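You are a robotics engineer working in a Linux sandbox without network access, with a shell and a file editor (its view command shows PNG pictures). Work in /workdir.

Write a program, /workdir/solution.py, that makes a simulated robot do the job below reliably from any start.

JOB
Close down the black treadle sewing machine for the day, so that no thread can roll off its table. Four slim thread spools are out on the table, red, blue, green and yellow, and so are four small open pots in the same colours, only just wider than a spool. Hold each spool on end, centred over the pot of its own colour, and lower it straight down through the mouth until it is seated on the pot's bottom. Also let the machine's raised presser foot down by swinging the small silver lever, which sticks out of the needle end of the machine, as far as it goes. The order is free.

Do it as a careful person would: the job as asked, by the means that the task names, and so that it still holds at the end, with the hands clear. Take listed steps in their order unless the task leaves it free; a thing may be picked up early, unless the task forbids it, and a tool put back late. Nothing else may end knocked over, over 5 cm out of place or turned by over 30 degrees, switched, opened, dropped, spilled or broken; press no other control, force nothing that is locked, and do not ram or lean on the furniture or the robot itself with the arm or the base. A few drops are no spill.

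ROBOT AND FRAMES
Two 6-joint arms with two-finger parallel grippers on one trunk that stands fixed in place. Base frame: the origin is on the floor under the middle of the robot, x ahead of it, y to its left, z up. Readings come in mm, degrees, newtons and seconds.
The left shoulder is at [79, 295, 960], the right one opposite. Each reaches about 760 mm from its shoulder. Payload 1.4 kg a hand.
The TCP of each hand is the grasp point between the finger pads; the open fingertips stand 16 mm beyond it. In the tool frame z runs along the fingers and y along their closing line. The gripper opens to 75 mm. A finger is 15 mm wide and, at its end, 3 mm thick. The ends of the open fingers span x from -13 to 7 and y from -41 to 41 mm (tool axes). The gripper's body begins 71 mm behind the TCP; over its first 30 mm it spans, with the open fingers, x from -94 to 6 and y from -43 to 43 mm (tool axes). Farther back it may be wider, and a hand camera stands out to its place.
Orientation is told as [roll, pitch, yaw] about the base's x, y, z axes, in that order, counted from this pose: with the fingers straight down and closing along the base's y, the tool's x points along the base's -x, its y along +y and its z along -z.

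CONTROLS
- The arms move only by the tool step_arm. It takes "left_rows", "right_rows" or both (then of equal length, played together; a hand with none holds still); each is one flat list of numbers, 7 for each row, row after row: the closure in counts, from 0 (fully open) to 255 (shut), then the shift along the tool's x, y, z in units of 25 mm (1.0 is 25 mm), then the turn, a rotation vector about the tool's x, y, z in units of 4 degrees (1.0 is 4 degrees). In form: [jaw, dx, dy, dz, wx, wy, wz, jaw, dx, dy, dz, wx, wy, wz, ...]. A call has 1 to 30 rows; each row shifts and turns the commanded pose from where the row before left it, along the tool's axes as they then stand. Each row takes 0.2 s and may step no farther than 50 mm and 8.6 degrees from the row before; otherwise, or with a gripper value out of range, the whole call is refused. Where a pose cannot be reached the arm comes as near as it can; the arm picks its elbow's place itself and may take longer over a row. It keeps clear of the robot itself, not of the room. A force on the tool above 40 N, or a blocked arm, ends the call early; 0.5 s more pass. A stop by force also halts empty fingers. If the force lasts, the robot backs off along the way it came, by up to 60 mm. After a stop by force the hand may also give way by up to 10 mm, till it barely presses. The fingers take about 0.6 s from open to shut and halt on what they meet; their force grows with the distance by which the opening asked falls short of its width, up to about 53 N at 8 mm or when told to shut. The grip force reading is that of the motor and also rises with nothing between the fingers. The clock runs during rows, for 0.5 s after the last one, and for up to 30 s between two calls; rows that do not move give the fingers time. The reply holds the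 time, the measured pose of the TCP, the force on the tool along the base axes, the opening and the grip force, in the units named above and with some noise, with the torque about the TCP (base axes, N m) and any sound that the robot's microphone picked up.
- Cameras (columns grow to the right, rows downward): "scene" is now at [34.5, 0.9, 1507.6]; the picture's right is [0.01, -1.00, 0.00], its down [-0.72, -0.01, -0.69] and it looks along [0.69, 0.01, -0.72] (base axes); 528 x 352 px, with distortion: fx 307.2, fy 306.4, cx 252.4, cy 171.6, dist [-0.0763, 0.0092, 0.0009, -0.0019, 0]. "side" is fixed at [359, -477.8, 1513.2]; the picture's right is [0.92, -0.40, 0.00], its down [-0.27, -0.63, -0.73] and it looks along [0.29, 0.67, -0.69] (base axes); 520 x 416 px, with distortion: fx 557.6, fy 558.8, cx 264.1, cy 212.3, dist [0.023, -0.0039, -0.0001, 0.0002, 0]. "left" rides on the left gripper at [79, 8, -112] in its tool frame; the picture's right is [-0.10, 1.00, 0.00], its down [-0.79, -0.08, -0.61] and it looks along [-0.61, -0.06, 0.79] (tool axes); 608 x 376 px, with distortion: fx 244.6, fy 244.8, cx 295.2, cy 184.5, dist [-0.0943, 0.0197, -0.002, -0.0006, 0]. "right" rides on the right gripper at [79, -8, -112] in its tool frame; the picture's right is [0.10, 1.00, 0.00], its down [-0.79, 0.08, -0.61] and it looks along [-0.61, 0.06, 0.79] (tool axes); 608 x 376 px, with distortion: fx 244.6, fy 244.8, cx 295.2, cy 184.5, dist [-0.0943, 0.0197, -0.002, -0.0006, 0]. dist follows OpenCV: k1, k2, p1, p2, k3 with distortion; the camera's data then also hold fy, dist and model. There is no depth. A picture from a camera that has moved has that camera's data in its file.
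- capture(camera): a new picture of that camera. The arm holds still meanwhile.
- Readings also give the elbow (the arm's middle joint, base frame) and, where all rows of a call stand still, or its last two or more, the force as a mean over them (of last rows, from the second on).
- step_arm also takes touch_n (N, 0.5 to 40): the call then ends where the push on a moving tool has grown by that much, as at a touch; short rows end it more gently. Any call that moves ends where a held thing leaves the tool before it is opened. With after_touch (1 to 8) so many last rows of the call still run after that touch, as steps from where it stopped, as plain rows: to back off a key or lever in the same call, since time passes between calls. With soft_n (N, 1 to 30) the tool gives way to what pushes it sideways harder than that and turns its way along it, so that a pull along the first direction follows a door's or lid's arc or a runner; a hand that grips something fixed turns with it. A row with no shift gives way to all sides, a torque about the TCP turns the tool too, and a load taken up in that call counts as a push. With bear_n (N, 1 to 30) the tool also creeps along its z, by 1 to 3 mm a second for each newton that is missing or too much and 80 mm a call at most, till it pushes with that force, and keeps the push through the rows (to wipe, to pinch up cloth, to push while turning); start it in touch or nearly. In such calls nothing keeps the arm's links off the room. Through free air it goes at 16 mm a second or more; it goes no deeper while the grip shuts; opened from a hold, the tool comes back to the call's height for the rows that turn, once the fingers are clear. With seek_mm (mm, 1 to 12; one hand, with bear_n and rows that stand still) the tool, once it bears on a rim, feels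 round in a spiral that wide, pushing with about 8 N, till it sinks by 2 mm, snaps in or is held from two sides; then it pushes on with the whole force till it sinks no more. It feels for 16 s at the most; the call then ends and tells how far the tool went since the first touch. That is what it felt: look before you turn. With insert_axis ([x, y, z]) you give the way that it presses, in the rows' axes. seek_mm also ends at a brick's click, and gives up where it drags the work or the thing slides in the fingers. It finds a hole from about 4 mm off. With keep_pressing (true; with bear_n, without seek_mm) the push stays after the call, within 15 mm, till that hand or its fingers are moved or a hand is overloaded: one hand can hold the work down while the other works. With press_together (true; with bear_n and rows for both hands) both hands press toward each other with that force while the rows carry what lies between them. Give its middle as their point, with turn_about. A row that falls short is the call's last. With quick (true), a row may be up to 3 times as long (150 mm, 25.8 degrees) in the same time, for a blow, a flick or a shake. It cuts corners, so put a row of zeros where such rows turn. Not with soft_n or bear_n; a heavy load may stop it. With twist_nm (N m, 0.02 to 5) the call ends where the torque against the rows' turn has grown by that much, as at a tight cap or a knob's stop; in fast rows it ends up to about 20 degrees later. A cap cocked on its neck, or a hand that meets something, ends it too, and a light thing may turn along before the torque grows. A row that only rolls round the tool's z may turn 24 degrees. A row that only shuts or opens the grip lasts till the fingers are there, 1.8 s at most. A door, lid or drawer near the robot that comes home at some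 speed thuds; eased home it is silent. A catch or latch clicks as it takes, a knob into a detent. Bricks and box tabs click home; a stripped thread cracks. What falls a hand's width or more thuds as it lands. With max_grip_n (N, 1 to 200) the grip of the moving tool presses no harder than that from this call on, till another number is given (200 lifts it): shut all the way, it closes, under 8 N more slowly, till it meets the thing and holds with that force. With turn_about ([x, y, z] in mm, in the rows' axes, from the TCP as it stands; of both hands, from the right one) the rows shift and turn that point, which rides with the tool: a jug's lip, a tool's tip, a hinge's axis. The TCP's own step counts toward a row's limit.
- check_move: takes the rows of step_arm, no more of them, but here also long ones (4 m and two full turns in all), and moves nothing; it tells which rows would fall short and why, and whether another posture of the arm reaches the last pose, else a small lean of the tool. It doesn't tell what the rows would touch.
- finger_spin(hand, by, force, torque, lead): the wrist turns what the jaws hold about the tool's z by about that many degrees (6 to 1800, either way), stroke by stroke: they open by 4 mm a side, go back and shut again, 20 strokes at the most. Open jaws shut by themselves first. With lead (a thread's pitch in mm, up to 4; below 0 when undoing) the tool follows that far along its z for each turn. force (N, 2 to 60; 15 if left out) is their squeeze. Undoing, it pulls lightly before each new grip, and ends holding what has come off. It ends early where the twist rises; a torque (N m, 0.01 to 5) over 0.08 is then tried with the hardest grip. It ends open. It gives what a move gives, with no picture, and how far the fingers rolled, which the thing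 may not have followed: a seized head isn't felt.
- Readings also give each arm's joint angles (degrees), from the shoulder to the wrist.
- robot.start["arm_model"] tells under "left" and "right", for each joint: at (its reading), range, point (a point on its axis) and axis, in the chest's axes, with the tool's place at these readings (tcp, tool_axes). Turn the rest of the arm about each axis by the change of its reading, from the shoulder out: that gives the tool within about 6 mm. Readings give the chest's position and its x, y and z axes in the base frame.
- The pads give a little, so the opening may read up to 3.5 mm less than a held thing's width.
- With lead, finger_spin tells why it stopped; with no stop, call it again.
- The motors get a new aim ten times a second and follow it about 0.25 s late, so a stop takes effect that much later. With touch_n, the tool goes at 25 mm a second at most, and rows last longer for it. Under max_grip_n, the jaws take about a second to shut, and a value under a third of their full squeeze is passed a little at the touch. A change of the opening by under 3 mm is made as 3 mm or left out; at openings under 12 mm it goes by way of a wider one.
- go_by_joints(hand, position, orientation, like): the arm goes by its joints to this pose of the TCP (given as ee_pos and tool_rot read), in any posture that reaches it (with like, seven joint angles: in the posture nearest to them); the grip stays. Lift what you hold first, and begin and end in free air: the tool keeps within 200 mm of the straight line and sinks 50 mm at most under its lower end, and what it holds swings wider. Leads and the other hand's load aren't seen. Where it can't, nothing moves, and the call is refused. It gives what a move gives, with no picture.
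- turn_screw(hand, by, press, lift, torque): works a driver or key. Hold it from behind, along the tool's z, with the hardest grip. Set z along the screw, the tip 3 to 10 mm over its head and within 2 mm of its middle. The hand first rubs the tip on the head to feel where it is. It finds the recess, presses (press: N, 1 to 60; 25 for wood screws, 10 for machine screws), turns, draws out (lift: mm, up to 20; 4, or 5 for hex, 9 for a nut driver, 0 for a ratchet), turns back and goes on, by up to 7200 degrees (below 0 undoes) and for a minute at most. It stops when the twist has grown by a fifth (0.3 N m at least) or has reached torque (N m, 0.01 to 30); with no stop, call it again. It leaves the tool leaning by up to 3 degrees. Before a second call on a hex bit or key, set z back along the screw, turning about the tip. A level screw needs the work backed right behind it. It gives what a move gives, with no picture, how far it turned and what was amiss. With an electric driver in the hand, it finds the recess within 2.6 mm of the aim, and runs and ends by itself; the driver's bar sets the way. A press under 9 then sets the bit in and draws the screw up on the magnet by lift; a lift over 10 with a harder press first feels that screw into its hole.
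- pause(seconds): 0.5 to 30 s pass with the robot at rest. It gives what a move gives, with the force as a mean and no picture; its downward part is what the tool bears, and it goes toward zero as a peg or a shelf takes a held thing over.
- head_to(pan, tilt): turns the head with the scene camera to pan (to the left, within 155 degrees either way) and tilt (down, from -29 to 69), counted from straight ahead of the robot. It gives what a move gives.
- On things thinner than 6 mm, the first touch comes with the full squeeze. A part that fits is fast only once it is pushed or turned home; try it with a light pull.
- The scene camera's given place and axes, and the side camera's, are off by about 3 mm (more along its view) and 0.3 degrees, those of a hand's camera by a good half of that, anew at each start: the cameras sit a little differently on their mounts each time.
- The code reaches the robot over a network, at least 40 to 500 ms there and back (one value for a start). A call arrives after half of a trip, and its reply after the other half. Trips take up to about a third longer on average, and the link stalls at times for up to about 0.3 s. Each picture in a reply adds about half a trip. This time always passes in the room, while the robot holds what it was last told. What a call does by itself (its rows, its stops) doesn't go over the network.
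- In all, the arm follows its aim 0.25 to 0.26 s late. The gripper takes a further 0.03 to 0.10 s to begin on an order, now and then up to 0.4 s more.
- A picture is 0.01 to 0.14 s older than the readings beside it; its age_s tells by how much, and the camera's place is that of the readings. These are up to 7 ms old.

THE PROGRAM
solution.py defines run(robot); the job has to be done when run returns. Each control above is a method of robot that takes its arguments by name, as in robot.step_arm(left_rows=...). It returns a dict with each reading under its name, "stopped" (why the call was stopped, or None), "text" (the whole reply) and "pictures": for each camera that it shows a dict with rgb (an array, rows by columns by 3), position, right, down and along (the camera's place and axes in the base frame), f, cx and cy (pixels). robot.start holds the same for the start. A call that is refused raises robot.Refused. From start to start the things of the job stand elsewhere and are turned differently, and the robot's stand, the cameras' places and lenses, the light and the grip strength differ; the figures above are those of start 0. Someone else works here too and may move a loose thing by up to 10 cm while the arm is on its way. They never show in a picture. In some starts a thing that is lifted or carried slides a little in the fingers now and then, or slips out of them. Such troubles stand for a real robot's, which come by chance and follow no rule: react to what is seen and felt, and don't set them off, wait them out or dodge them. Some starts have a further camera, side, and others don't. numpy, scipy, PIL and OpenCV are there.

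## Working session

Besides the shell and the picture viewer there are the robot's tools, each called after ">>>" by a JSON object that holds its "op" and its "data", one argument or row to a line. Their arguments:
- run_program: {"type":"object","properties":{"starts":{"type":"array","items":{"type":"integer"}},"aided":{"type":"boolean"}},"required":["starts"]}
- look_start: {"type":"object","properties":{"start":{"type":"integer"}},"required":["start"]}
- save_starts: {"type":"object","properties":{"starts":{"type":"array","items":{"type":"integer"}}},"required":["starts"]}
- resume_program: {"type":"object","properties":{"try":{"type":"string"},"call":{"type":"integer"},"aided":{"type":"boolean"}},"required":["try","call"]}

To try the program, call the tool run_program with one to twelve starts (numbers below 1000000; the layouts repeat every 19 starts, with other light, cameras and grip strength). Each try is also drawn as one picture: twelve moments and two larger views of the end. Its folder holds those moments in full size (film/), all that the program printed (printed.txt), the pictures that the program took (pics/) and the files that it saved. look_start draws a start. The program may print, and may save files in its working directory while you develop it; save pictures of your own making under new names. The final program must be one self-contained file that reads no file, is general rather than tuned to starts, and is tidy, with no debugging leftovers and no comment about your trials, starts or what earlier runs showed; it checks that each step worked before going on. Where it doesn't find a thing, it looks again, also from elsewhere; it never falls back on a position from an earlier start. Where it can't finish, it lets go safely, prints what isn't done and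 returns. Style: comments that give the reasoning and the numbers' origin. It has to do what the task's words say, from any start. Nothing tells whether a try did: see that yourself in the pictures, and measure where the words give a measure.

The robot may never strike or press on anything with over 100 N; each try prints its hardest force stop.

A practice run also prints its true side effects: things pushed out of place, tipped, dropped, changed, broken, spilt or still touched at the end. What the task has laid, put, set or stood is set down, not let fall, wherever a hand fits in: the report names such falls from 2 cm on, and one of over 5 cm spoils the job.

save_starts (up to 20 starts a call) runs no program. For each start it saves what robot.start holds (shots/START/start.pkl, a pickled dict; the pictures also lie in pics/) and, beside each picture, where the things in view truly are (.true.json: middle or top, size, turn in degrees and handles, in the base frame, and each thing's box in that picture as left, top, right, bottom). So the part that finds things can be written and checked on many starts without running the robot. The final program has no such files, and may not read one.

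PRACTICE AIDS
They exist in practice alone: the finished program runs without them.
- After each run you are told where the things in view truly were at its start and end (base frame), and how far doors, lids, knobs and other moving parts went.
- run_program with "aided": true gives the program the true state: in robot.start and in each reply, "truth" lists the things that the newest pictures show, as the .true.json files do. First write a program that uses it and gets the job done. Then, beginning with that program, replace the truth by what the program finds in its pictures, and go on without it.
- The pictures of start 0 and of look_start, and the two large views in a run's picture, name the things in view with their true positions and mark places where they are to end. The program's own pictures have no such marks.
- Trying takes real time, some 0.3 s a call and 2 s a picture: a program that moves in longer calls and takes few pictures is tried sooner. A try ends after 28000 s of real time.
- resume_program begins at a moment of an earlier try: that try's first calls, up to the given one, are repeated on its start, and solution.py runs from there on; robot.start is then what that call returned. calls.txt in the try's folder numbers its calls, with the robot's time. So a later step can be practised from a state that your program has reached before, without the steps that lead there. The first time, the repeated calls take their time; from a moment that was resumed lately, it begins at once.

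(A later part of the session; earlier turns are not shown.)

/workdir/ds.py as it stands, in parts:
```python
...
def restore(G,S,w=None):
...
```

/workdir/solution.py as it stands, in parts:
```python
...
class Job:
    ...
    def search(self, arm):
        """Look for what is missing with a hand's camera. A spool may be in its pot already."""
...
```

```bash
cd /workdir && python3 -c "
import random
random.seed(5)
L=list(range(19)); random.shuffle(L); L2=list(range(19)); random.shuffle(L2)
s=[19*random.randrange(1000,52000)+l for l in L+L2]
print(s[:12]); print(s[12:24]); print(s[24:36]); print([x%19 for x in s])"; cp solution.py final_v1.py
```

```text
[225515, 226299, 379227, 409550, 266660, 690439, 863036, 798134, 273982, 245210, 878969, 264141]
[496178, 391046, 45860, 468730, 535645, 225655, 200420, 347496, 100100, 432215, 394244, 769991]
[748858, 23208, 761119, 863161, 900183, 439748, 101208, 404949, 461476, 400117, 617620, 886160]
[4, 9, 6, 5, 14, 17, 18, 1, 2, 15, 10, 3, 12, 7, 13, 0, 16, 11, 8, 5, 8, 3, 13, 16, 11, 9, 17, 10, 1, 12, 14, 2, 4, 15, 6, 0, 7, 18]
```

>>> {"op": "run_program", "data": {
  "starts": [225515,226299,379227,409550,266660,690439,863036,798134,273982,245210,878969,264141],
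  "aided": false
}}

```text
start 225515: the program ran to its end; ended at 426 s after 239 calls; force stops 0; side effects: none; picture: runs/023_start225515/film.png
truly, at the start (base frame, mm): thread spool middle [539.0, 93.0, 788.0], turned 163.0 degrees; bead pot middle [479.0, 65.0, 779.0], turned -138.0 degrees; thread spool middle [629.0, -3.0, 788.0], turned 48.0 degrees; bead pot middle [547.0, -46.0, 779.0], turned 37.0 degrees; thread spool middle [677.0, -56.0, 788.0], turned -70.0 degrees; bead pot middle [630.0, -99.0, 779.0], turned -53.0 degrees; thread spool middle [709.0, -88.0, 788.0], turned 144.0 degrees; bead pot middle [682.0, -179.0, 779.0], turned 156.0 degrees; treadle machine foot lever middle [722.0, 88.0, 847.0], turned to 50.0 degrees (shut 0.0, open 50.0); tied bundle middle [471.0, 355.0, 798.0], turned -45.0 degrees; red sash middle [289.0, 241.0, 727.0], its own corners [[211.0, 238.0, 605.0], [327.0, 120.0, 761.0], [421.0, 188.0, 762.0], [294.0, 315.0, 627.0]], 54% lying open; pattern box middle [653.0, 413.0, 812.0], turned -45.0 degrees
truly, at the end (base frame, mm): thread spool middle [471.0, 70.0, 792.0], turned 157.0 degrees; bead pot middle [471.0, 70.0, 779.0], turned -135.0 degrees; thread spool middle [542.0, -49.0, 792.0], turned 47.0 degrees; bead pot middle [542.0, -49.0, 779.0], turned 41.0 degrees; thread spool middle [626.0, -102.0, 792.0], turned -85.0 degrees; bead pot middle [626.0, -102.0, 779.0], turned -56.0 degrees; thread spool middle [677.0, -179.0, 792.0], turned 132.0 degrees; bead pot middle [676.0, -179.0, 779.0], turned 160.0 degrees; treadle machine foot lever middle [717.0, 83.0, 885.0], turned to 0.0 degrees (shut 0.0, open 50.0); tied bundle middle [471.0, 355.0, 798.0], turned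 -45.0 degrees; red sash middle [289.0, 241.0, 727.0], its own corners [[211.0, 238.0, 605.0], [327.0, 120.0, 761.0], [421.0, 188.0, 762.0], [294.0, 315.0, 627.0]], 54% lying open
truly, parts that move: treadle machine foot lever turns from 0 (shut) to 50 (open) degrees: 50 at the start, -0 to 50 on the way, 0 at the end; treadle machine needle bar slides from 0 (shut) to 28 (open) mm: 0 at the start, 0 to 0 on the way, 0 at the end; treadle machine presser foot slides from 0 (shut) to 12 (open) mm: 11.5 at the start, 0 to 11.5 on the way, 0 at the end; treadle machine stitch dial turns from 0 (shut) to 140 (open) degrees: 0 at the start, 0 to 0 on the way, 0 at the end

start 226299: the program ran to its end; ended at 461 s after 231 calls; force stops 0; side effects: none; picture: runs/023_start226299/film.png
truly, at the start (base frame, mm): thread spool middle [506.0, 192.0, 788.0], turned 74.0 degrees; bead pot middle [458.0, 120.0, 779.0], turned 101.0 degrees; thread spool middle [569.0, 93.0, 788.0], turned 26.0 degrees; bead pot middle [508.0, 81.0, 779.0], turned 94.0 degrees; thread spool middle [622.0, 57.0, 788.0], turned -45.0 degrees; bead pot middle [593.0, 16.0, 779.0], turned -9.0 degrees; thread spool middle [693.0, -114.0, 788.0], turned -167.0 degrees; bead pot middle [653.0, -70.0, 779.0], turned -68.0 degrees; treadle machine foot lever middle [686.0, 194.0, 847.0], turned to 50.0 degrees (shut 0.0, open 50.0); red sash middle [254.0, 347.0, 727.0], its own corners [[176.0, 344.0, 605.0], [292.0, 226.0, 761.0], [386.0, 294.0, 762.0], [258.0, 421.0, 627.0]], 54% lying open; tied bundle middle [436.0, 461.0, 798.0], turned -45.0 degrees; treadle machine needle bar middle [718.0, 173.0, 881.0], slid to 0.0 (shut 0.0, open 28.0); rag ball middle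 [709.0, 328.0, 799.0], turned -45.0 degrees
truly, at the end (base frame, mm): thread spool middle [458.0, 122.0, 792.0], turned 63.0 degrees; bead pot middle [458.0, 122.0, 779.0], turned 100.0 degrees; thread spool middle [503.0, 84.0, 792.0], turned 20.0 degrees; bead pot middle [503.0, 84.0, 779.0], turned 95.0 degrees; thread spool middle [585.0, 12.0, 792.0], turned -46.0 degrees; bead pot middle [584.0, 12.0, 779.0], turned -13.0 degrees; thread spool middle [643.0, -74.0, 792.0], turned -131.0 degrees; bead pot middle [643.0, -74.0, 779.0], turned -70.0 degrees; treadle machine foot lever middle [681.0, 189.0, 885.0], turned to 0.0 degrees (shut 0.0, open 50.0); tied bundle middle [436.0, 461.0, 798.0], turned -45.0 degrees; red sash middle [254.0, 347.0, 727.0], its own corners [[176.0, 344.0, 605.0], [292.0, 226.0, 761.0], [386.0, 294.0, 762.0], [258.0, 421.0, 627.0]], 54% lying open; pattern box middle [618.0, 519.0, 812.0], turned -45.0 degrees
truly, parts that move: treadle machine foot lever turns from 0 (shut) to 50 (open) degrees: 50 at the start, -0 to 50 on the way, 0 at the end; treadle machine needle bar slides from 0 (shut) to 28 (open) mm: 0 at the start, 0 to 0 on the way, 0 at the end; treadle machine presser foot slides from 0 (shut) to 12 (open) mm: 11.5 at the start, 0 to 11.5 on the way, 0 at the end; treadle machine stitch dial turns from 0 (shut) to 140 (open) degrees: 0 at the start, 0 to 0 on the way, 0 at the end

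start 379227: the program ran to its end; ended at 390 s after 239 calls; force stops 0; side effects: none; picture: runs/023_start379227/film.png
truly, at the start (base frame, mm): thread spool middle [472.0, 190.0, 788.0], turned 123.0 degrees; bead pot middle [416.0, 129.0, 779.0], turned 161.0 degrees; thread spool middle [577.0, 95.0, 788.0], turned 170.0 degrees; bead pot middle [512.0, 65.0, 779.0], turned 14.0 degrees; thread spool middle [628.0, 41.0, 788.0], turned 120.0 degrees; bead pot middle [571.0, -17.0, 779.0], turned 90.0 degrees; thread spool middle [719.0, -23.0, 788.0], turned 177.0 degrees; bead pot middle [699.0, -76.0, 779.0], turned -64.0 degrees; treadle machine foot lever middle [687.0, 194.0, 847.0], turned to 50.0 degrees (shut 0.0, open 50.0); tied bundle middle [436.0, 461.0, 798.0], turned -45.0 degrees; red sash middle [254.0, 347.0, 727.0], its own corners [[176.0, 344.0, 605.0], [292.0, 226.0, 761.0], [386.0, 294.0, 762.0], [258.0, 421.0, 627.0]], 54% lying open; pattern box middle [618.0, 519.0, 812.0], turned -45.0 degrees
truly, at the end (base frame, mm): thread spool middle [414.0, 131.0, 792.0], turned 112.0 degrees; bead pot middle [414.0, 131.0, 779.0], turned 157.0 degrees; thread spool middle [508.0, 68.0, 792.0], turned 158.0 degrees; bead pot middle [507.0, 68.0, 779.0], turned 18.0 degrees; thread spool middle [565.0, -13.0, 792.0], turned 120.0 degrees; bead pot middle [565.0, -13.0, 779.0], turned 91.0 degrees; thread spool middle [694.0, -75.0, 792.0], turned 167.0 degrees; bead pot middle [694.0, -76.0, 779.0], turned -65.0 degrees; treadle machine foot lever middle [681.0, 189.0, 885.0], turned to 0.0 degrees (shut 0.0, open 50.0); tied bundle middle [436.0, 461.0, 798.0], turned -45.0 degrees; red sash middle [254.0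, 347.0, 727.0], its own corners [[176.0, 344.0, 605.0], [292.0, 226.0, 761.0], [386.0, 294.0, 762.0], [258.0, 421.0, 627.0]], 54% lying open; pattern box middle [618.0, 519.0, 812.0], turned -45.0 degrees
truly, parts that move: treadle machine foot lever turns from 0 (shut) to 50 (open) degrees: 50 at the start, -0 to 50 on the way, 0 at the end; treadle machine needle bar slides from 0 (shut) to 28 (open) mm: 0 at the start, 0 to 0 on the way, 0 at the end; treadle machine presser foot slides from 0 (shut) to 12 (open) mm: 11.5 at the start, 0 to 11.5 on the way, 0 at the end; treadle machine stitch dial turns from 0 (shut) to 140 (open) degrees: 0 at the start, 0 to 0 on the way, 0 at the end

start 409550: the program ran to its end; ended at 402 s after 247 calls; force stops 0; side effects: none; picture: runs/023_start409550/film.png
truly, at the start (base frame, mm): thread spool middle [457.0, 185.0, 788.0], turned 90.0 degrees; bead pot middle [410.0, 133.0, 779.0], turned -87.0 degrees; thread spool middle [576.0, 124.0, 788.0], turned 33.0 degrees; bead pot middle [516.0, 93.0, 779.0], turned -47.0 degrees; thread spool middle [626.0, 42.0, 788.0], turned 11.0 degrees; bead pot middle [553.0, 35.0, 779.0], turned -94.0 degrees; thread spool middle [667.0, -33.0, 788.0], turned -87.0 degrees; bead pot middle [677.0, -107.0, 779.0], turned 148.0 degrees; treadle machine foot lever middle [687.0, 194.0, 847.0], turned to 50.0 degrees (shut 0.0, open 50.0); red sash middle [254.0, 347.0, 727.0], its own corners [[176.0, 344.0, 605.0], [292.0, 226.0, 761.0], [386.0, 294.0, 762.0], [258.0, 421.0, 627.0]], 54% lying open; tied bundle middle [436.0, 461.0, 798.0], turned -45.0 degrees; treadle machine needle bar middle [718.0, 173.0, 881.0], slid to 0.0 (shut 0.0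, open 28.0); rag ball middle [709.0, 328.0, 799.0], turned -45.0 degrees
truly, at the end (base frame, mm): thread spool middle [409.0, 134.0, 792.0], turned 83.0 degrees; bead pot middle [409.0, 134.0, 779.0], turned -84.0 degrees; thread spool middle [510.0, 97.0, 792.0], turned 4.0 degrees; bead pot middle [509.0, 97.0, 779.0], turned -43.0 degrees; thread spool middle [541.0, 43.0, 792.0], turned 20.0 degrees; bead pot middle [541.0, 43.0, 779.0], turned -98.0 degrees; thread spool middle [670.0, -109.0, 792.0], turned -91.0 degrees; bead pot middle [669.0, -109.0, 779.0], turned 151.0 degrees; treadle machine foot lever middle [681.0, 189.0, 885.0], turned to 0.0 degrees (shut 0.0, open 50.0); tied bundle middle [436.0, 461.0, 798.0], turned -45.0 degrees; red sash middle [254.0, 347.0, 727.0], its own corners [[176.0, 344.0, 605.0], [292.0, 226.0, 761.0], [386.0, 294.0, 762.0], [258.0, 421.0, 627.0]], 54% lying open; pattern box middle [618.0, 519.0, 812.0], turned -45.0 degrees
truly, parts that move: treadle machine foot lever turns from 0 (shut) to 50 (open) degrees: 50 at the start, -0 to 50 on the way, 0 at the end; treadle machine needle bar slides from 0 (shut) to 28 (open) mm: 0 at the start, 0 to 0 on the way, 0 at the end; treadle machine presser foot slides from 0 (shut) to 12 (open) mm: 11.5 at the start, 0 to 11.5 on the way, 0 at the end; treadle machine stitch dial turns from 0 (shut) to 140 (open) degrees: 0 at the start, 0 to 0 on the way, 0 at the end

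start 266660: the program ran to its end; ended at 397 s after 239 calls; force stops 0; side effects: none; picture: runs/023_start266660/film.png
truly, at the start (base frame, mm): thread spool middle [480.0, 179.0, 788.0], turned 78.0 degrees; bead pot middle [442.0, 134.0, 779.0], turned -119.0 degrees; thread spool middle [537.0, 130.0, 788.0], turned 97.0 degrees; bead pot middle [477.0, 72.0, 779.0], turned -53.0 degrees; thread spool middle [602.0, 36.0, 788.0], turned -52.0 degrees; bead pot middle [535.0, 19.0, 779.0], turned -98.0 degrees; thread spool middle [648.0, 14.0, 788.0], turned -116.0 degrees; bead pot middle [620.0, -85.0, 779.0], turned 15.0 degrees; treadle machine foot lever middle [686.0, 194.0, 847.0], turned to 50.0 degrees (shut 0.0, open 50.0); tied bundle middle [436.0, 461.0, 798.0], turned -45.0 degrees; red sash middle [254.0, 347.0, 727.0], its own corners [[176.0, 344.0, 605.0], [292.0, 226.0, 761.0], [386.0, 294.0, 762.0], [258.0, 421.0, 627.0]], 54% lying open
truly, at the end (base frame, mm): thread spool middle [439.0, 133.0, 792.0], turned 57.0 degrees; bead pot middle [439.0, 133.0, 779.0], turned -115.0 degrees; thread spool middle [473.0, 74.0, 792.0], turned 85.0 degrees; bead pot middle [473.0, 74.0, 779.0], turned -60.0 degrees; thread spool middle [529.0, 21.0, 792.0], turned -57.0 degrees; bead pot middle [529.0, 22.0, 779.0], turned -103.0 degrees; thread spool middle [614.0, -85.0, 792.0], turned -122.0 degrees; bead pot middle [613.0, -86.0, 779.0], turned 21.0 degrees; treadle machine foot lever middle [681.0, 189.0, 885.0], turned to 0.0 degrees (shut 0.0, open 50.0); tied bundle middle [436.0, 461.0, 798.0], turned -45.0 degrees; red sash middle [254.0, 347.0, 727.0], its own corners [[176.0, 344.0, 605.0], [292.0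, 226.0, 761.0], [386.0, 294.0, 762.0], [258.0, 421.0, 627.0]], 54% lying open
truly, parts that move: treadle machine foot lever turns from 0 (shut) to 50 (open) degrees: 50 at the start, -0 to 50 on the way, 0 at the end; treadle machine needle bar slides from 0 (shut) to 28 (open) mm: 0 at the start, 0 to 0 on the way, 0 at the end; treadle machine presser foot slides from 0 (shut) to 12 (open) mm: 11.5 at the start, 0 to 11.5 on the way, 0 at the end; treadle machine stitch dial turns from 0 (shut) to 140 (open) degrees: 0 at the start, 0 to 0 on the way, 0 at the end

start 690439: the program ran to its end; ended at 402 s after 234 calls; force stops 0; side effects: none; picture: runs/023_start690439/film.png
truly, at the start (base frame, mm): thread spool middle [482.0, 199.0, 788.0], turned 73.0 degrees; bead pot middle [426.0, 147.0, 779.0], turned -166.0 degrees; thread spool middle [535.0, 134.0, 788.0], turned -89.0 degrees; bead pot middle [452.0, 76.0, 779.0], turned 42.0 degrees; thread spool middle [625.0, 17.0, 788.0], turned -104.0 degrees; bead pot middle [581.0, 47.0, 779.0], turned -69.0 degrees; thread spool middle [663.0, -37.0, 788.0], turned -9.0 degrees; bead pot middle [721.0, -51.0, 779.0], turned 137.0 degrees; treadle machine foot lever middle [687.0, 194.0, 847.0], turned to 50.0 degrees (shut 0.0, open 50.0); tied bundle middle [436.0, 461.0, 798.0], turned -45.0 degrees; red sash middle [254.0, 347.0, 727.0], its own corners [[176.0, 344.0, 605.0], [292.0, 226.0, 761.0], [386.0, 294.0, 762.0], [258.0, 421.0, 627.0]], 54% lying open; pattern box middle [618.0, 519.0, 812.0], turned -45.0 degrees
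truly, at the end (base frame, mm): thread spool middle [422.0, 147.0, 792.0], turned 63.0 degrees; bead pot middle [422.0, 147.0, 779.0], turned -168.0 degrees; thread spool middle [447.0, 79.0, 792.0], turned -99.0 degrees; bead pot middle [447.0, 79.0, 779.0], turned 46.0 degrees; thread spool middle [573.0, 51.0, 792.0], turned -106.0 degrees; bead pot middle [572.0, 51.0, 779.0], turned -72.0 degrees; thread spool middle [712.0, -53.0, 792.0], turned -14.0 degrees; bead pot middle [712.0, -54.0, 779.0], turned 139.0 degrees; treadle machine foot lever middle [681.0, 189.0, 885.0], turned to 0.0 degrees (shut 0.0, open 50.0); tied bundle middle [436.0, 461.0, 798.0], turned -45.0 degrees; red sash middle [254.0, 347.0, 727.0], its own corners [[176.0, 344.0, 605.0], [292.0, 226.0, 761.0], [386.0, 294.0, 762.0], [258.0, 421.0, 627.0]], 54% lying open; pattern box middle [618.0, 519.0, 812.0], turned -45.0 degrees
truly, parts that move: treadle machine foot lever turns from 0 (shut) to 50 (open) degrees: 50 at the start, -0 to 50 on the way, 0 at the end; treadle machine needle bar slides from 0 (shut) to 28 (open) mm: 0 at the start, 0 to 0 on the way, 0 at the end; treadle machine presser foot slides from 0 (shut) to 12 (open) mm: 11.5 at the start, 0 to 11.5 on the way, 0 at the end; treadle machine stitch dial turns from 0 (shut) to 140 (open) degrees: 0 at the start, 0 to 0 on the way, 0 at the end

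start 863036: the program ran to its end; ended at 425 s after 243 calls; force stops 0; side effects: none; picture: runs/023_start863036/film.png
truly, at the start (base frame, mm): thread spool middle [495.0, 113.0, 788.0], turned -45.0 degrees; bead pot middle [457.0, 64.0, 779.0], turned -136.0 degrees; thread spool middle [536.0, 76.0, 788.0], turned -51.0 degrees; bead pot middle [479.0, -11.0, 779.0], turned -43.0 degrees; thread spool middle [647.0, -29.0, 788.0], turned 106.0 degrees; bead pot middle [584.0, -55.0, 779.0], turned -10.0 degrees; thread spool middle [718.0, -115.0, 788.0], turned 180.0 degrees; bead pot middle [651.0, -142.0, 779.0], turned 51.0 degrees; treadle machine foot lever middle [687.0, 123.0, 847.0], turned to 50.0 degrees (shut 0.0, open 50.0); red sash middle [254.0, 276.0, 727.0], its own corners [[176.0, 273.0, 605.0], [292.0, 155.0, 761.0], [386.0, 223.0, 762.0], [258.0, 350.0, 627.0]], 54% lying open; tied bundle middle [436.0, 390.0, 798.0], turned -45.0 degrees; treadle machine needle bar middle [718.0, 102.0, 881.0], slid to 0.0 (shut 0.0, open 28.0)
truly, at the end (base frame, mm): thread spool middle [452.0, 67.0, 792.0], turned -55.0 degrees; bead pot middle [451.0, 67.0, 779.0], turned -140.0 degrees; thread spool middle [477.0, -6.0, 792.0], turned -61.0 degrees; bead pot middle [476.0, -6.0, 779.0], turned -43.0 degrees; thread spool middle [578.0, -57.0, 792.0], turned 89.0 degrees; bead pot middle [577.0, -57.0, 779.0], turned -9.0 degrees; thread spool middle [645.0, -145.0, 792.0], turned 178.0 degrees; bead pot middle [645.0, -145.0, 779.0], turned 45.0 degrees; treadle machine foot lever middle [681.0, 118.0, 885.0], turned to 0.0 degrees (shut 0.0, open 50.0); tied bundle middle [436.0, 390.0, 798.0], turned -45.0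 degrees; red sash middle [254.0, 276.0, 727.0], its own corners [[176.0, 273.0, 605.0], [292.0, 155.0, 761.0], [386.0, 223.0, 762.0], [258.0, 350.0, 627.0]], 54% lying open; pattern box middle [618.0, 448.0, 812.0], turned -45.0 degrees
truly, parts that move: treadle machine foot lever turns from 0 (shut) to 50 (open) degrees: 50 at the start, -0 to 50 on the way, 0 at the end; treadle machine needle bar slides from 0 (shut) to 28 (open) mm: 0 at the start, 0 to 0 on the way, 0 at the end; treadle machine presser foot slides from 0 (shut) to 12 (open) mm: 11.5 at the start, 0 to 11.5 on the way, 0 at the end; treadle machine stitch dial turns from 0 (shut) to 140 (open) degrees: 0 at the start, 0 to 0 on the way, 0 at the end

start 798134: the program ran to its end; ended at 470 s after 238 calls; force stops 0; side effects: none; picture: runs/023_start798134/film.png
truly, at the start (base frame, mm): thread spool middle [473.0, 98.0, 788.0], turned 24.0 degrees; bead pot middle [443.0, 35.0, 779.0], turned -114.0 degrees; thread spool middle [537.0, 46.0, 788.0], turned 12.0 degrees; bead pot middle [513.0, -5.0, 779.0], turned 85.0 degrees; thread spool middle [598.0, -8.0, 788.0], turned 88.0 degrees; bead pot middle [580.0, -66.0, 779.0], turned 173.0 degrees; thread spool middle [673.0, -100.0, 788.0], turned -13.0 degrees; bead pot middle [653.0, -165.0, 779.0], turned -96.0 degrees; treadle machine foot lever middle [687.0, 124.0, 847.0], turned to 50.0 degrees (shut 0.0, open 50.0); red sash middle [254.0, 277.0, 727.0], its own corners [[176.0, 273.0, 605.0], [292.0, 156.0, 761.0], [386.0, 224.0, 762.0], [258.0, 350.0, 627.0]], 54% lying open; tied bundle middle [436.0, 390.0, 798.0], turned -45.0 degrees; treadle machine needle bar middle [718.0, 103.0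, 881.0], slid to 0.0 (shut 0.0, open 28.0)
truly, at the end (base frame, mm): thread spool middle [436.0, 41.0, 792.0], turned 14.0 degrees; bead pot middle [435.0, 41.0, 779.0], turned -112.0 degrees; thread spool middle [506.0, -1.0, 792.0], turned -35.0 degrees; bead pot middle [506.0, -1.0, 779.0], turned 89.0 degrees; thread spool middle [575.0, -69.0, 792.0], turned 82.0 degrees; bead pot middle [575.0, -69.0, 779.0], turned 176.0 degrees; thread spool middle [646.0, -164.0, 792.0], turned -17.0 degrees; bead pot middle [645.0, -164.0, 779.0], turned -95.0 degrees; treadle machine foot lever middle [681.0, 118.0, 885.0], turned to 0.0 degrees (shut 0.0, open 50.0); tied bundle middle [436.0, 390.0, 798.0], turned -45.0 degrees; red sash middle [254.0, 277.0, 727.0], its own corners [[176.0, 273.0, 605.0], [292.0, 156.0, 761.0], [386.0, 224.0, 762.0], [258.0, 350.0, 627.0]], 54% lying open; pattern box middle [618.0, 449.0, 812.0], turned -45.0 degrees
truly, parts that move: treadle machine foot lever turns from 0 (shut) to 50 (open) degrees: 50 at the start, -0 to 50 on the way, 0 at the end; treadle machine needle bar slides from 0 (shut) to 28 (open) mm: 0 at the start, 0 to 0 on the way, 0 at the end; treadle machine presser foot slides from 0 (shut) to 12 (open) mm: 11.5 at the start, 0 to 11.5 on the way, 0 at the end; treadle machine stitch dial turns from 0 (shut) to 140 (open) degrees: 0 at the start, 0 to 0 on the way, 0 at the end

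start 273982: the program ran to its end; ended at 459 s after 280 calls; force stops 0; side effects: none; picture: runs/023_start273982/film.png
truly, at the start (base frame, mm): thread spool middle [490.0, 193.0, 788.0], turned -165.0 degrees; bead pot middle [463.0, 117.0, 779.0], turned -174.0 degrees; thread spool middle [559.0, 140.0, 788.0], turned 7.0 degrees; bead pot middle [495.0, 57.0, 779.0], turned -45.0 degrees; thread spool middle [639.0, 33.0, 788.0], turned 30.0 degrees; bead pot middle [579.0, 8.0, 779.0], turned 42.0 degrees; thread spool middle [665.0, -61.0, 788.0], turned 41.0 degrees; bead pot middle [721.0, -83.0, 779.0], turned 156.0 degrees; treadle machine foot lever middle [687.0, 194.0, 847.0], turned to 50.0 degrees (shut 0.0, open 50.0); red sash middle [254.0, 347.0, 727.0], its own corners [[176.0, 344.0, 605.0], [292.0, 226.0, 761.0], [386.0, 294.0, 762.0], [258.0, 421.0, 627.0]], 54% lying open; tied bundle middle [436.0, 461.0, 798.0], turned -45.0 degrees; treadle machine needle bar middle [718.0, 173.0, 881.0], slid to 0.0 (shut 0.0, open 28.0); rag ball middle [709.0, 328.0, 799.0], turned -45.0 degrees
truly, at the end (base frame, mm): thread spool middle [457.0, 124.0, 792.0], turned -178.0 degrees; bead pot middle [457.0, 123.0, 779.0], turned -170.0 degrees; thread spool middle [490.0, 54.0, 792.0], turned -7.0 degrees; bead pot middle [489.0, 55.0, 779.0], turned -47.0 degrees; thread spool middle [574.0, 13.0, 792.0], turned 36.0 degrees; bead pot middle [573.0, 14.0, 779.0], turned 47.0 degrees; thread spool middle [710.0, -87.0, 792.0], turned 26.0 degrees; bead pot middle [710.0, -87.0, 779.0], turned 160.0 degrees; treadle machine foot lever middle [681.0, 189.0, 885.0], turned to 0.0 degrees (shut 0.0, open 50.0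); tied bundle middle [436.0, 461.0, 798.0], turned -45.0 degrees; red sash middle [254.0, 347.0, 727.0], its own corners [[176.0, 344.0, 605.0], [292.0, 226.0, 761.0], [386.0, 294.0, 762.0], [258.0, 421.0, 627.0]], 54% lying open; pattern box middle [618.0, 519.0, 812.0], turned -45.0 degrees
truly, parts that move: treadle machine foot lever turns from 0 (shut) to 50 (open) degrees: 50 at the start, -0 to 50 on the way, 0 at the end; treadle machine needle bar slides from 0 (shut) to 28 (open) mm: 0 at the start, 0 to 0 on the way, 0 at the end; treadle machine presser foot slides from 0 (shut) to 12 (open) mm: 11.5 at the start, 0 to 11.5 on the way, 0 at the end; treadle machine stitch dial turns from 0 (shut) to 140 (open) degrees: 0 at the start, 0 to 0 on the way, 0 at the end

start 245210: the program ran to its end; ended at 401 s after 224 calls; force stops 0; side effects: none; picture: runs/023_start245210/film.png
truly, at the start (base frame, mm): thread spool middle [556.0, 45.0, 788.0], turned -152.0 degrees; bead pot middle [492.0, 8.0, 779.0], turned -75.0 degrees; thread spool middle [594.0, 14.0, 788.0], turned -45.0 degrees; bead pot middle [544.0, -54.0, 779.0], turned -26.0 degrees; thread spool middle [667.0, -30.0, 788.0], turned -142.0 degrees; bead pot middle [611.0, -79.0, 779.0], turned -28.0 degrees; thread spool middle [696.0, -133.0, 788.0], turned 16.0 degrees; bead pot middle [688.0, -211.0, 779.0], turned -50.0 degrees; treadle machine foot lever middle [722.0, 88.0, 847.0], turned to 50.0 degrees (shut 0.0, open 50.0); red sash middle [289.0, 241.0, 727.0], its own corners [[211.0, 238.0, 605.0], [327.0, 120.0, 761.0], [421.0, 188.0, 762.0], [294.0, 315.0, 627.0]], 54% lying open; tied bundle middle [472.0, 355.0, 798.0], turned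 -45.0 degrees
truly, at the end (base frame, mm): thread spool middle [488.0, 14.0, 792.0], turned -154.0 degrees; bead pot middle [488.0, 14.0, 779.0], turned -79.0 degrees; thread spool middle [538.0, -54.0, 792.0], turned -49.0 degrees; bead pot middle [538.0, -53.0, 779.0], turned -21.0 degrees; thread spool middle [604.0, -82.0, 792.0], turned -152.0 degrees; bead pot middle [604.0, -82.0, 779.0], turned -26.0 degrees; thread spool middle [682.0, -212.0, 792.0], turned 10.0 degrees; bead pot middle [682.0, -212.0, 779.0], turned -44.0 degrees; treadle machine foot lever middle [717.0, 83.0, 885.0], turned to 0.0 degrees (shut 0.0, open 50.0); tied bundle middle [472.0, 355.0, 798.0], turned -45.0 degrees; red sash middle [289.0, 241.0, 727.0], its own corners [[211.0, 238.0, 605.0], [327.0, 120.0, 761.0], [421.0, 188.0, 762.0], [294.0, 315.0, 627.0]], 54% lying open
truly, parts that move: treadle machine foot lever turns from 0 (shut) to 50 (open) degrees: 50 at the start, -0 to 50 on the way, 0 at the end; treadle machine needle bar slides from 0 (shut) to 28 (open) mm: 0 at the start, 0 to 0 on the way, 0 at the end; treadle machine presser foot slides from 0 (shut) to 12 (open) mm: 11.5 at the start, 0 to 11.5 on the way, 0 at the end; treadle machine stitch dial turns from 0 (shut) to 140 (open) degrees: 0 at the start, 0 to 0 on the way, 0 at the end

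start 878969: the program ran to its end; ended at 454 s after 242 calls; force stops 0; side effects: none; picture: runs/023_start878969/film.png
truly, at the start (base frame, mm): thread spool middle [499.0, 105.0, 788.0], turned 46.0 degrees; bead pot middle [507.0, 50.0, 779.0], turned 121.0 degrees; thread spool middle [581.0, 2.0, 788.0], turned 135.0 degrees; bead pot middle [505.0, -15.0, 779.0], turned -58.0 degrees; thread spool middle [574.0, -121.0, 788.0], turned -44.0 degrees; bead pot middle [489.0, -83.0, 779.0], turned -10.0 degrees; thread spool middle [564.0, -199.0, 788.0], turned 49.0 degrees; bead pot middle [476.0, -211.0, 779.0], turned 18.0 degrees; treadle machine foot lever middle [723.0, -48.0, 847.0], turned to 50.0 degrees (shut 0.0, open 50.0); thread cop middle [509.0, -368.0, 921.0], turned -90.0 degrees; thread cop middle [510.0, -363.0, 876.0], turned -90.0 degrees; thread cop middle [554.0, -346.0, 921.0], turned -90.0 degrees; thread cop middle [511.0, -359.0, 831.0], turned -90.0 degrees; thread cop middle [558.0, -348.0, 876.0], turned -90.0 degrees; tall plastic jar middle [538.0, -370.0, 887.0], turned -90.0 degrees; thread cop middle [551.0, -396.0, 921.0], turned -90.0 degrees
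truly, at the end (base frame, mm): thread spool middle [501.0, 52.0, 792.0], turned 77.0 degrees; bead pot middle [501.0, 52.0, 779.0], turned 118.0 degrees; thread spool middle [499.0, -18.0, 792.0], turned 139.0 degrees; bead pot middle [499.0, -18.0, 779.0], turned -57.0 degrees; thread spool middle [480.0, -88.0, 792.0], turned -39.0 degrees; bead pot middle [479.0, -88.0, 779.0], turned -11.0 degrees; thread spool middle [470.0, -211.0, 792.0], turned 50.0 degrees; bead pot middle [470.0, -211.0, 779.0], turned 16.0 degrees; treadle machine foot lever middle [715.0, -48.0, 885.0], turned to 0.0 degrees (shut 0.0, open 50.0); thread cop middle [509.0, -368.0, 921.0], turned -90.0 degrees; thread cop middle [510.0, -363.0, 876.0], turned -90.0 degrees; thread cop middle [554.0, -346.0, 921.0], turned -90.0 degrees; thread cop middle [551.0, -396.0, 921.0], turned -90.0 degrees; thread cop middle [511.0, -359.0, 831.0], turned -90.0 degrees; tall plastic jar middle [538.0, -370.0, 887.0], turned -90.0 degrees; thread cop middle [546.0, -397.0, 876.0], turned -90.0 degrees
truly, parts that move: treadle machine foot lever turns from 0 (shut) to 50 (open) degrees: 50 at the start, -0 to 50 on the way, 0 at the end; treadle machine needle bar slides from 0 (shut) to 28 (open) mm: 0 at the start, 0 to 0 on the way, 0 at the end; treadle machine presser foot slides from 0 (shut) to 12 (open) mm: 11.5 at the start, 0 to 11.5 on the way, 0 at the end; treadle machine stitch dial turns from 0 (shut) to 140 (open) degrees: 0 at the start, 0 to 0 on the way, 0 at the end

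start 264141: the program ran to its end; ended at 496 s after 241 calls; force stops 0; side effects: none; picture: runs/023_start264141/film.png
truly, at the start (base frame, mm): thread spool middle [520.0, 102.0, 788.0], turned -114.0 degrees; bead pot middle [477.0, 62.0, 779.0], turned -56.0 degrees; thread spool middle [559.0, 50.0, 788.0], turned -45.0 degrees; bead pot middle [518.0, -25.0, 779.0], turned 156.0 degrees; thread spool middle [609.0, 22.0, 788.0], turned -1.0 degrees; bead pot middle [559.0, -78.0, 779.0], turned -45.0 degrees; thread spool middle [699.0, -99.0, 788.0], turned -40.0 degrees; bead pot middle [603.0, -114.0, 779.0], turned -75.0 degrees; treadle machine foot lever middle [687.0, 124.0, 847.0], turned to 50.0 degrees (shut 0.0, open 50.0); red sash middle [254.0, 277.0, 727.0], its own corners [[176.0, 273.0, 605.0], [292.0, 156.0, 761.0], [386.0, 224.0, 762.0], [258.0, 350.0, 627.0]], 54% lying open; tied bundle middle [436.0, 390.0, 798.0], turned -45.0 degrees
truly, at the end (base frame, mm): thread spool middle [472.0, 65.0, 792.0], turned -132.0 degrees; bead pot middle [472.0, 66.0, 779.0], turned -63.0 degrees; thread spool middle [510.0, -18.0, 792.0], turned -54.0 degrees; bead pot middle [510.0, -18.0, 779.0], turned 161.0 degrees; thread spool middle [554.0, -73.0, 792.0], turned 8.0 degrees; bead pot middle [554.0, -73.0, 779.0], turned -43.0 degrees; thread spool middle [600.0, -114.0, 792.0], turned -68.0 degrees; bead pot middle [600.0, -114.0, 779.0], turned -73.0 degrees; treadle machine foot lever middle [681.0, 118.0, 885.0], turned to 0.0 degrees (shut 0.0, open 50.0); tied bundle middle [436.0, 390.0, 798.0], turned -45.0 degrees; red sash middle [254.0, 277.0, 727.0], its own corners [[176.0, 273.0, 605.0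], [292.0, 156.0, 761.0], [386.0, 224.0, 762.0], [258.0, 350.0, 627.0]], 54% lying open; pattern box middle [618.0, 449.0, 812.0], turned -45.0 degrees
truly, parts that move: treadle machine foot lever turns from 0 (shut) to 50 (open) degrees: 50 at the start, -0 to 50 on the way, 0 at the end; treadle machine needle bar slides from 0 (shut) to 28 (open) mm: 0 at the start, 0 to 0 on the way, 0 at the end; treadle machine presser foot slides from 0 (shut) to 12 (open) mm: 11.5 at the start, 0 to 11.5 on the way, 0 at the end; treadle machine stitch dial turns from 0 (shut) to 140 (open) degrees: 0 at the start, 0 to 0 on the way, 0 at the end
```

```bash
cd /workdir && cmp solution.py final_v1.py && echo same && for d in runs/023_*; do echo "$d: $(wc -c < $d/printed.txt) $(cat $d/printed.txt | head -5)"; done; ls runs/023_start273982 runs/023_start273982/film; grep -c . runs/023_start273982/calls.txt; grep -n -i "stopped\|refus" runs/023_*/calls.txt | head
```

```text
same
runs/023_start225515: 0 
runs/023_start226299: 0 
runs/023_start245210: 0 
runs/023_start264141: 0 
runs/023_start266660: 0 
runs/023_start273982: 0 
runs/023_start379227: 0 
runs/023_start409550: 0 
runs/023_start690439: 0 
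runs/023_start798134: 0 
runs/023_start863036: 0 
runs/023_start878969: 0 
runs/023_start273982:
calls.txt
film
film.png
pics
printed.txt
solution.py

runs/023_start273982/film:
00_0s.png
01_9s.png
02_38s.png
03_72s.png
04_99s.png
05_132s.png
06_168s.png
07_211s.png
08_263s.png
09_344s.png
10_430s.png
11_459s.png
280
```

View /workdir/runs/023_start273982/film.png

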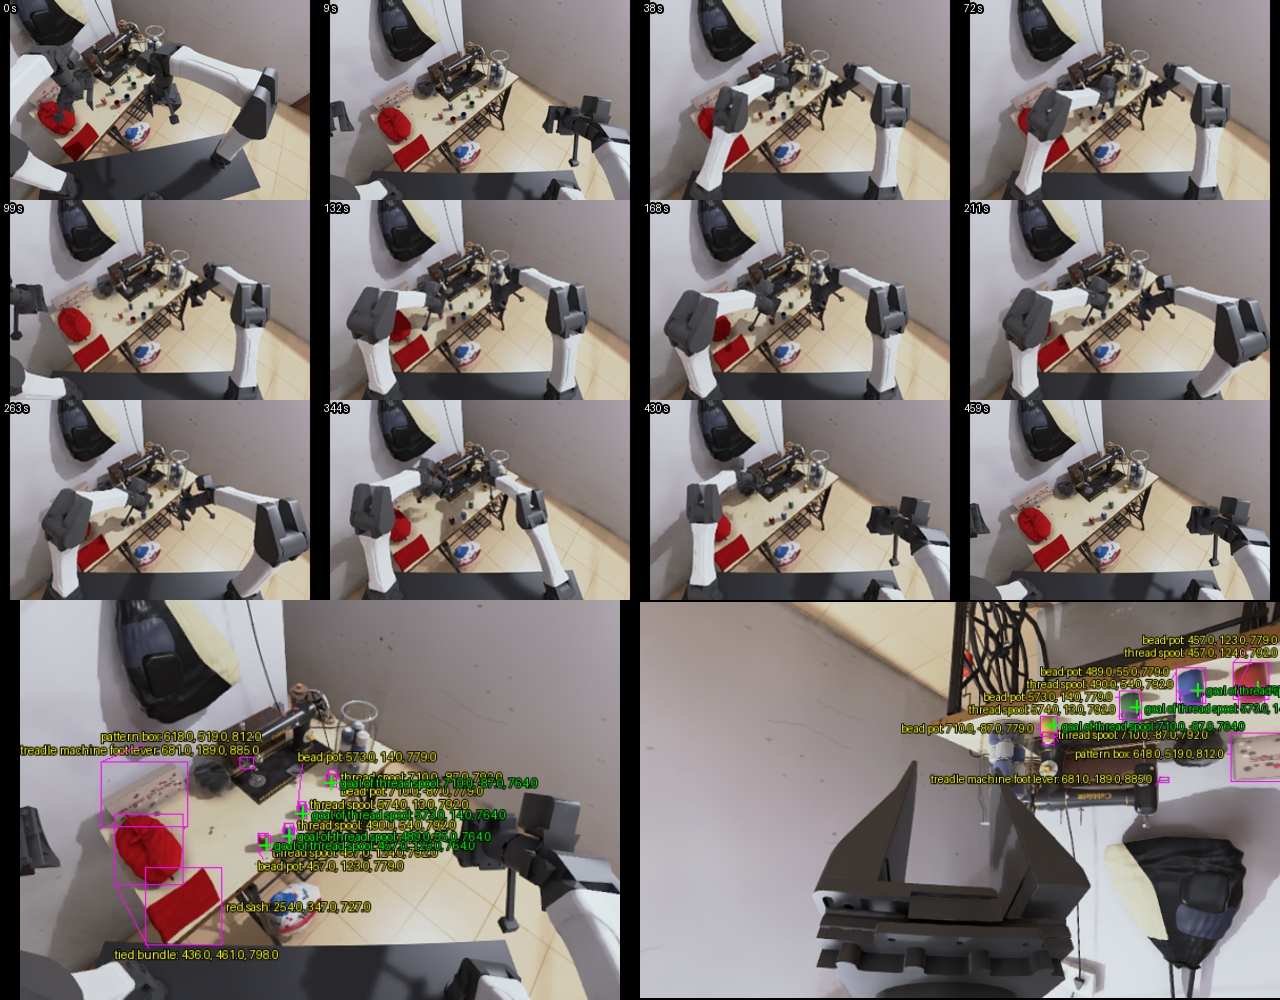

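```bash
cd /workdir
grep -c MOVED runs/019_*/trace.txt runs/022_*/trace.txt | tr '\n' ' '; echo; grep -h MOVED runs/019_*/trace.txt runs/022_*/trace.txt | cut -c1-260 | head -30
python3 - <<'E'
import re,glob,numpy as np
for f in sorted(glob.glob('/workdir/runs/0[12][92]_*/trace.txt')):
    seq=[];out=[]
    for l in open(f):
        if l.startswith('== take') and seq: out.append(seq); seq=[]
        m=re.search(r'inhand \[(.*?)\]',l)
        if m: seq.append([float(x) for x in m.group(1).split()])
    if seq: out.append(seq)
    print(f.split('/')[-2],[round(float(np.linalg.norm(np.array(s[2:])-s[2],axis=1).max()),1) for s in out if len(s)>3])
E
```

```text
runs/019_start100003/trace.txt:0 runs/019_start1001/trace.txt:7 runs/019_start2017/trace.txt:1 runs/019_start30303/trace.txt:3 runs/019_start4452/trace.txt:0 runs/019_start57791/trace.txt:3 runs/019_start60008/trace.txt:2 runs/019_start7129/trace.txt:4 runs/019_start812345/trace.txt:3 runs/019_start9090/trace.txt:4 runs/022_start10609/trace.txt:8 runs/022_start11713/trace.txt:1 runs/022_start12827/trace.txt:0 runs/022_start5150/trace.txt:1 runs/022_start60008/trace.txt:1 runs/022_start6263/trace.txt:2 runs/022_start7377/trace.txt:3 runs/022_start8481/trace.txt:2 runs/022_start9090/trace.txt:3 runs/022_start9595/trace.txt:7 
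49 LOOK left rs46/47 bs35/38 gs27/29 ys15/15 rp80/92 bp75/126 yp27/31 M56/56 MOVED ['rs'] dcam [ 0.   0.5 -0.4  0.  -0.1 -0.1] | rel [  3.2   0.4 -18.8] tilt [-3.9  0.1] inhand [-2.   0.1  1.6] 0.4s
95 LOOK right bs17/17 gs21/25 ys46/53 rp10/12 bp49/49 gp53/56 yp82/87 M60/62 MOVED ['bp'] dcam [ 0.1  0.1  0.   0.  -0.  -0. ] | rel [  0.8  -0.5 -11.2] tilt [-3.6 -1.2] inhand [-1.1  0.5  2.2] 0.5s
100 LOOK left rs24/24 bs24/25 gs73/80 ys32/36 rp45/54 bp?33/95 gp35/35 M61/65 MOVED ['bs'] dcam [ 0.6  0.4 -0.6  0.1  0.2  0.1] | rel [  1.3   0.7 -34.7] tilt [-1.2 -0.3] inhand [0.1 0.4 3.2] 0.5s
155 LOOK left rs19/20 bs14/16 gs12/12 ys27/30 rp82/93 bp22/41 gp31/31 yp34/35 M80/80 MOVED ['yp'] dcam [-0.9 -0.3 -0.4  0.1 -0.1 -0.3] 0.4s
178 LOOK right ys96/107 yp90/103 M25/25 MOVED ['ys'] dcam [-0.6 -0.2  0.4 -0.1 -0.1 -0.1] | rel [12.1 -0.   7.4] tilt [-16.3  -0.3] inhand [-1.3 -0.3  2.7] 0.3s
196 LOOK right ys28/30 yp74/95 M21/35 MOVED ['yp'] dcam [ 0.4 -3.3 -2.1  0.9  0.1  0. ] 0.2s
197 LOOK left rs18/19 bs15/15 gs11/11 ys?7/7 rp93/94 bp28/41 gp28/28 yp25/25 M78/80 MOVED ['yp'] dcam [-0. -0. -0. -0.  0.  0.] 0.5s
67 LOOK left rs97/104 bs18/25 gs27/30 ys31/38 rp108/140 bp?28/92 gp48/55 yp68/69 M54/54 MOVED ['gp'] dcam [-0.7  0.2 -0.  -0.  -0.1 -0.1] 0.5s
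47 LOOK left bs17/31 gs53/64 ys37/43 gp80/97 M69/69 MOVED ['ys'] dcam [-0.5  0.3  0.3 -0.   0.1 -0.1] | rel [-0.1  0.1 -9.7] tilt [-4.2 -0.1] inhand [-3.6 -0.3  1.8] 0.3s
193 LOOK left rs26/27 bs20/26 ys31/31 rp22/38 bp!22/91 gp20/20 M64/64 MOVED ['rp'] dcam [ 0.   0.1  0.1 -0.   0.1  0.1] | rel [  2.4  -0.4 -34.3] tilt [-0.6 -0.2] inhand [-0.9 -0.4  1.1] 0.5s
205 LOOK right gs14/23 ys79/82 gp38/45 yp90/114 M53/53 MOVED ['gp'] dcam [-2.3  0.2 -1.9  0.5 -0.  -0.6] 0.3s
86 LOOK left rs68/85 bs85/88 gs10/12 ys34/39 rp32/40 bp87/130 gp43/43 yp76/77 M52/52 MOVED ['rp'] dcam [ 0.1 -0.1  0.  -0.  -0.   0. ] | rel [ 2.9 -0.2 24.1] tilt [-0.8 -0.3] inhand [-2.4 -0.1 -0.5] 0.5s
127 LOOK left rs81/105 bs93/104 gs13/13 rp20/26 bp28/39 gp55/61 M52/52 MOVED ['rp'] dcam [-0.   0.2 -0.5  0.1 -0.   0. ] 0.4s
184 LOOK left rs24/25 bs76/86 gs20/20 ys16/16 rp20/25 bp82/121 gp77/78 yp56/61 M65/65 MOVED ['rp'] dcam [ 1.  -0.4  0.3  0.1  0.2  0.1] | rel [4.7 2.9 5.9] tilt [-7.  -0.2] inhand [-0.3  0.2  0.2] 0.5s
10 LOOK scene rs21/22 bs19/21 gs20/21 ys20/21 rp34/34 gp29/29 yp26/27 M73/74 MOVED ['bs'] 0.2s
30 LOOK right bs56/56 gs38/42 ys57/58 rp66/66 gp112/113 yp102/110 M63/63 MOVED ['bs'] dcam [ 3.6 -3.9 -2.5 -1.1 -0.2  2. ] 0.5s
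29 LOOK left rs97/105 bs54/56 gs25/25 rp54/54 bp95/121 gp93/93 yp61/61 M34/34 MOVED ['gs'] dcam [ 0.1 -0.1  0.3 -0.   0.1  0. ] | rel [44.5 49.4 22.7] tilt [ 0.2 -0.4] inhand [0.2 0.4 1.5] 0.5s
69 LOOK left rs17/22 bs62/65 gs22/38 ys19/23 rp77/93 bp48/60 gp38/38 M40/40 MOVED ['gs'] dcam [ 0.2 -0.4 -0.1  0.1 -0.1 -0. ] 0.4s
73 LOOK left rs17/18 bs54/61 gs16/28 ys?6/7 rp84/86 bp73/89 gp73/76 yp28/44 M73/80 MOVED ['gs'] dcam [-1.4  0.8  1.  -0.2 -0.2 -0.2] 0.5s
139 LOOK right gs102/107 ys95/99 M73/74 MOVED ['gs'] dcam [ 0.3 -0.6 -0.7  0.3  0.1  0.1] | rel [56.  25.8  3.3] tilt [-2.3 -1.3] inhand [ 7.7 -0.2 10.9] 0.3s
147 LOOK left rs22/22 bs?4/11 gs14/14 rp52/92 bp21/44 gp22/27 yp57/67 M58/58 MOVED ['gp'] dcam [-0.3 -0.3 -0.2  0.1 -0.1 -0.1] 0.4s
190 LOOK right ys29/31 yp83/97 M25/25 MOVED ['ys'] dcam [ 0.4 -0.1  0.3 -0.1  0.   0.2] | rel [  1.2   0.6 -35.4] tilt [-1.  -0.1] inhand [-3.9 -0.9  3. ] 0.2s
194 LOOK right ys25/29 yp59/68 M22/24 MOVED ['yp'] dcam [-0.2 -0.3 -0.3  0.1  0.  -0.1] 0.2s
8 LOOK scene rs22/22 bs17/22 gs20/22 ys13/14 rp30/33 gp30/30 yp28/29 M72/73 MOVED ['bs'] 0.2s
30 LOOK right rs49/49 bs53/54 gs52/60 ys47/57 rp87/89 gp103/104 yp33/35 M67/67 MOVED ['bs'] dcam [ 7.8 -1.8 -1.7  2.9 -1.1  3.1] 0.5s
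88 LOOK left bs46/64 gs79/85 ys37/42 bp23/27 gp98/114 yp87/88 M65/66 MOVED ['bp'] dcam [ 0.4 -1.3  0.1  0.1 -0.5 -0. ] 0.4s
246 LOOK right bs38/42 gs13/24 ys96/103 yp67/86 M47/47 MOVED ['bs'] dcam [-0.3  0.3  0.2 -0.1  0.  -0.2] 0.4s
45 LOOK right rs25/25 bs41/44 gs31/33 ys68/83 rp38/52 bp86/86 gp75/75 M47/47 MOVED ['rp'] dcam [-0. -0.  0. -0.  0.  0.] | rel [ 6.5 -7.  -1.4] tilt [-8.1  1. ] inhand [-1.4  0.   0. ] 0.4s
48 LOOK left rs82/97 gs14/14 rp105/132 bp87/90 yp50/54 M50/50 MOVED ['rp'] dcam [ 0.4 -0.  -0.1  0.1  0.2  0.2] | rel [ 14.5 -11.1   5.5] tilt [-6.8 -0.2] inhand [-1.3  0.1  0. ] 0.4s
101 LOOK left rs50/57 bs14/23 gs15/26 rp85/93 bp87/89 yp40/41 M40/40 MOVED ['rs'] dcam [ 0.1  0.5  0.2 -0.1  0.2  0. ] | rel [  1.8   0.3 -10. ] tilt [-6.4 -0.3] inhand [-0.3 -0.   0.2] 0.4s
012_start0 []
012_start12 []
019_start100003 [0.3, 0.4, 0.4, 0.7]
019_start1001 [2.8, 1.1, 0.5, 3.5]
019_start2017 [1.1, 0.4, 0.5, 0.9]
019_start30303 [0.7, 0.5, 0.3, 1.3]
019_start4452 [0.8, 0.3, 0.5, 0.4]
019_start57791 [0.8, 1.7, 0.6, 0.5]
019_start60008 [0.2, 0.5, 0.4]
019_start7129 [1.2, 0.7, 1.0, 0.5]
019_start812345 [0.5, 0.3, 0.4, 1.6]
019_start9090 [0.5, 0.5, 0.5]
022_start10609 [1.4, 3.0, 0.2, 0.8]
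022_start11713 [0.5, 0.3, 1.2, 0.5]
022_start12827 [0.7, 1.0, 0.5, 1.0]
022_start5150 [0.6, 0.3, 0.4, 0.7]
022_start60008 [0.3, 0.3, 0.6, 0.6]
022_start6263 [0.5, 1.6, 0.5, 1.2]
022_start7377 [0.7, 0.6, 0.3, 0.4]
022_start8481 [0.7, 0.5, 3.1, 0.4]
022_start9090 [0.3, 0.6, 1.3, 0.8]
022_start9595 [2.7, 1.3, 0.3, 1.5]
```

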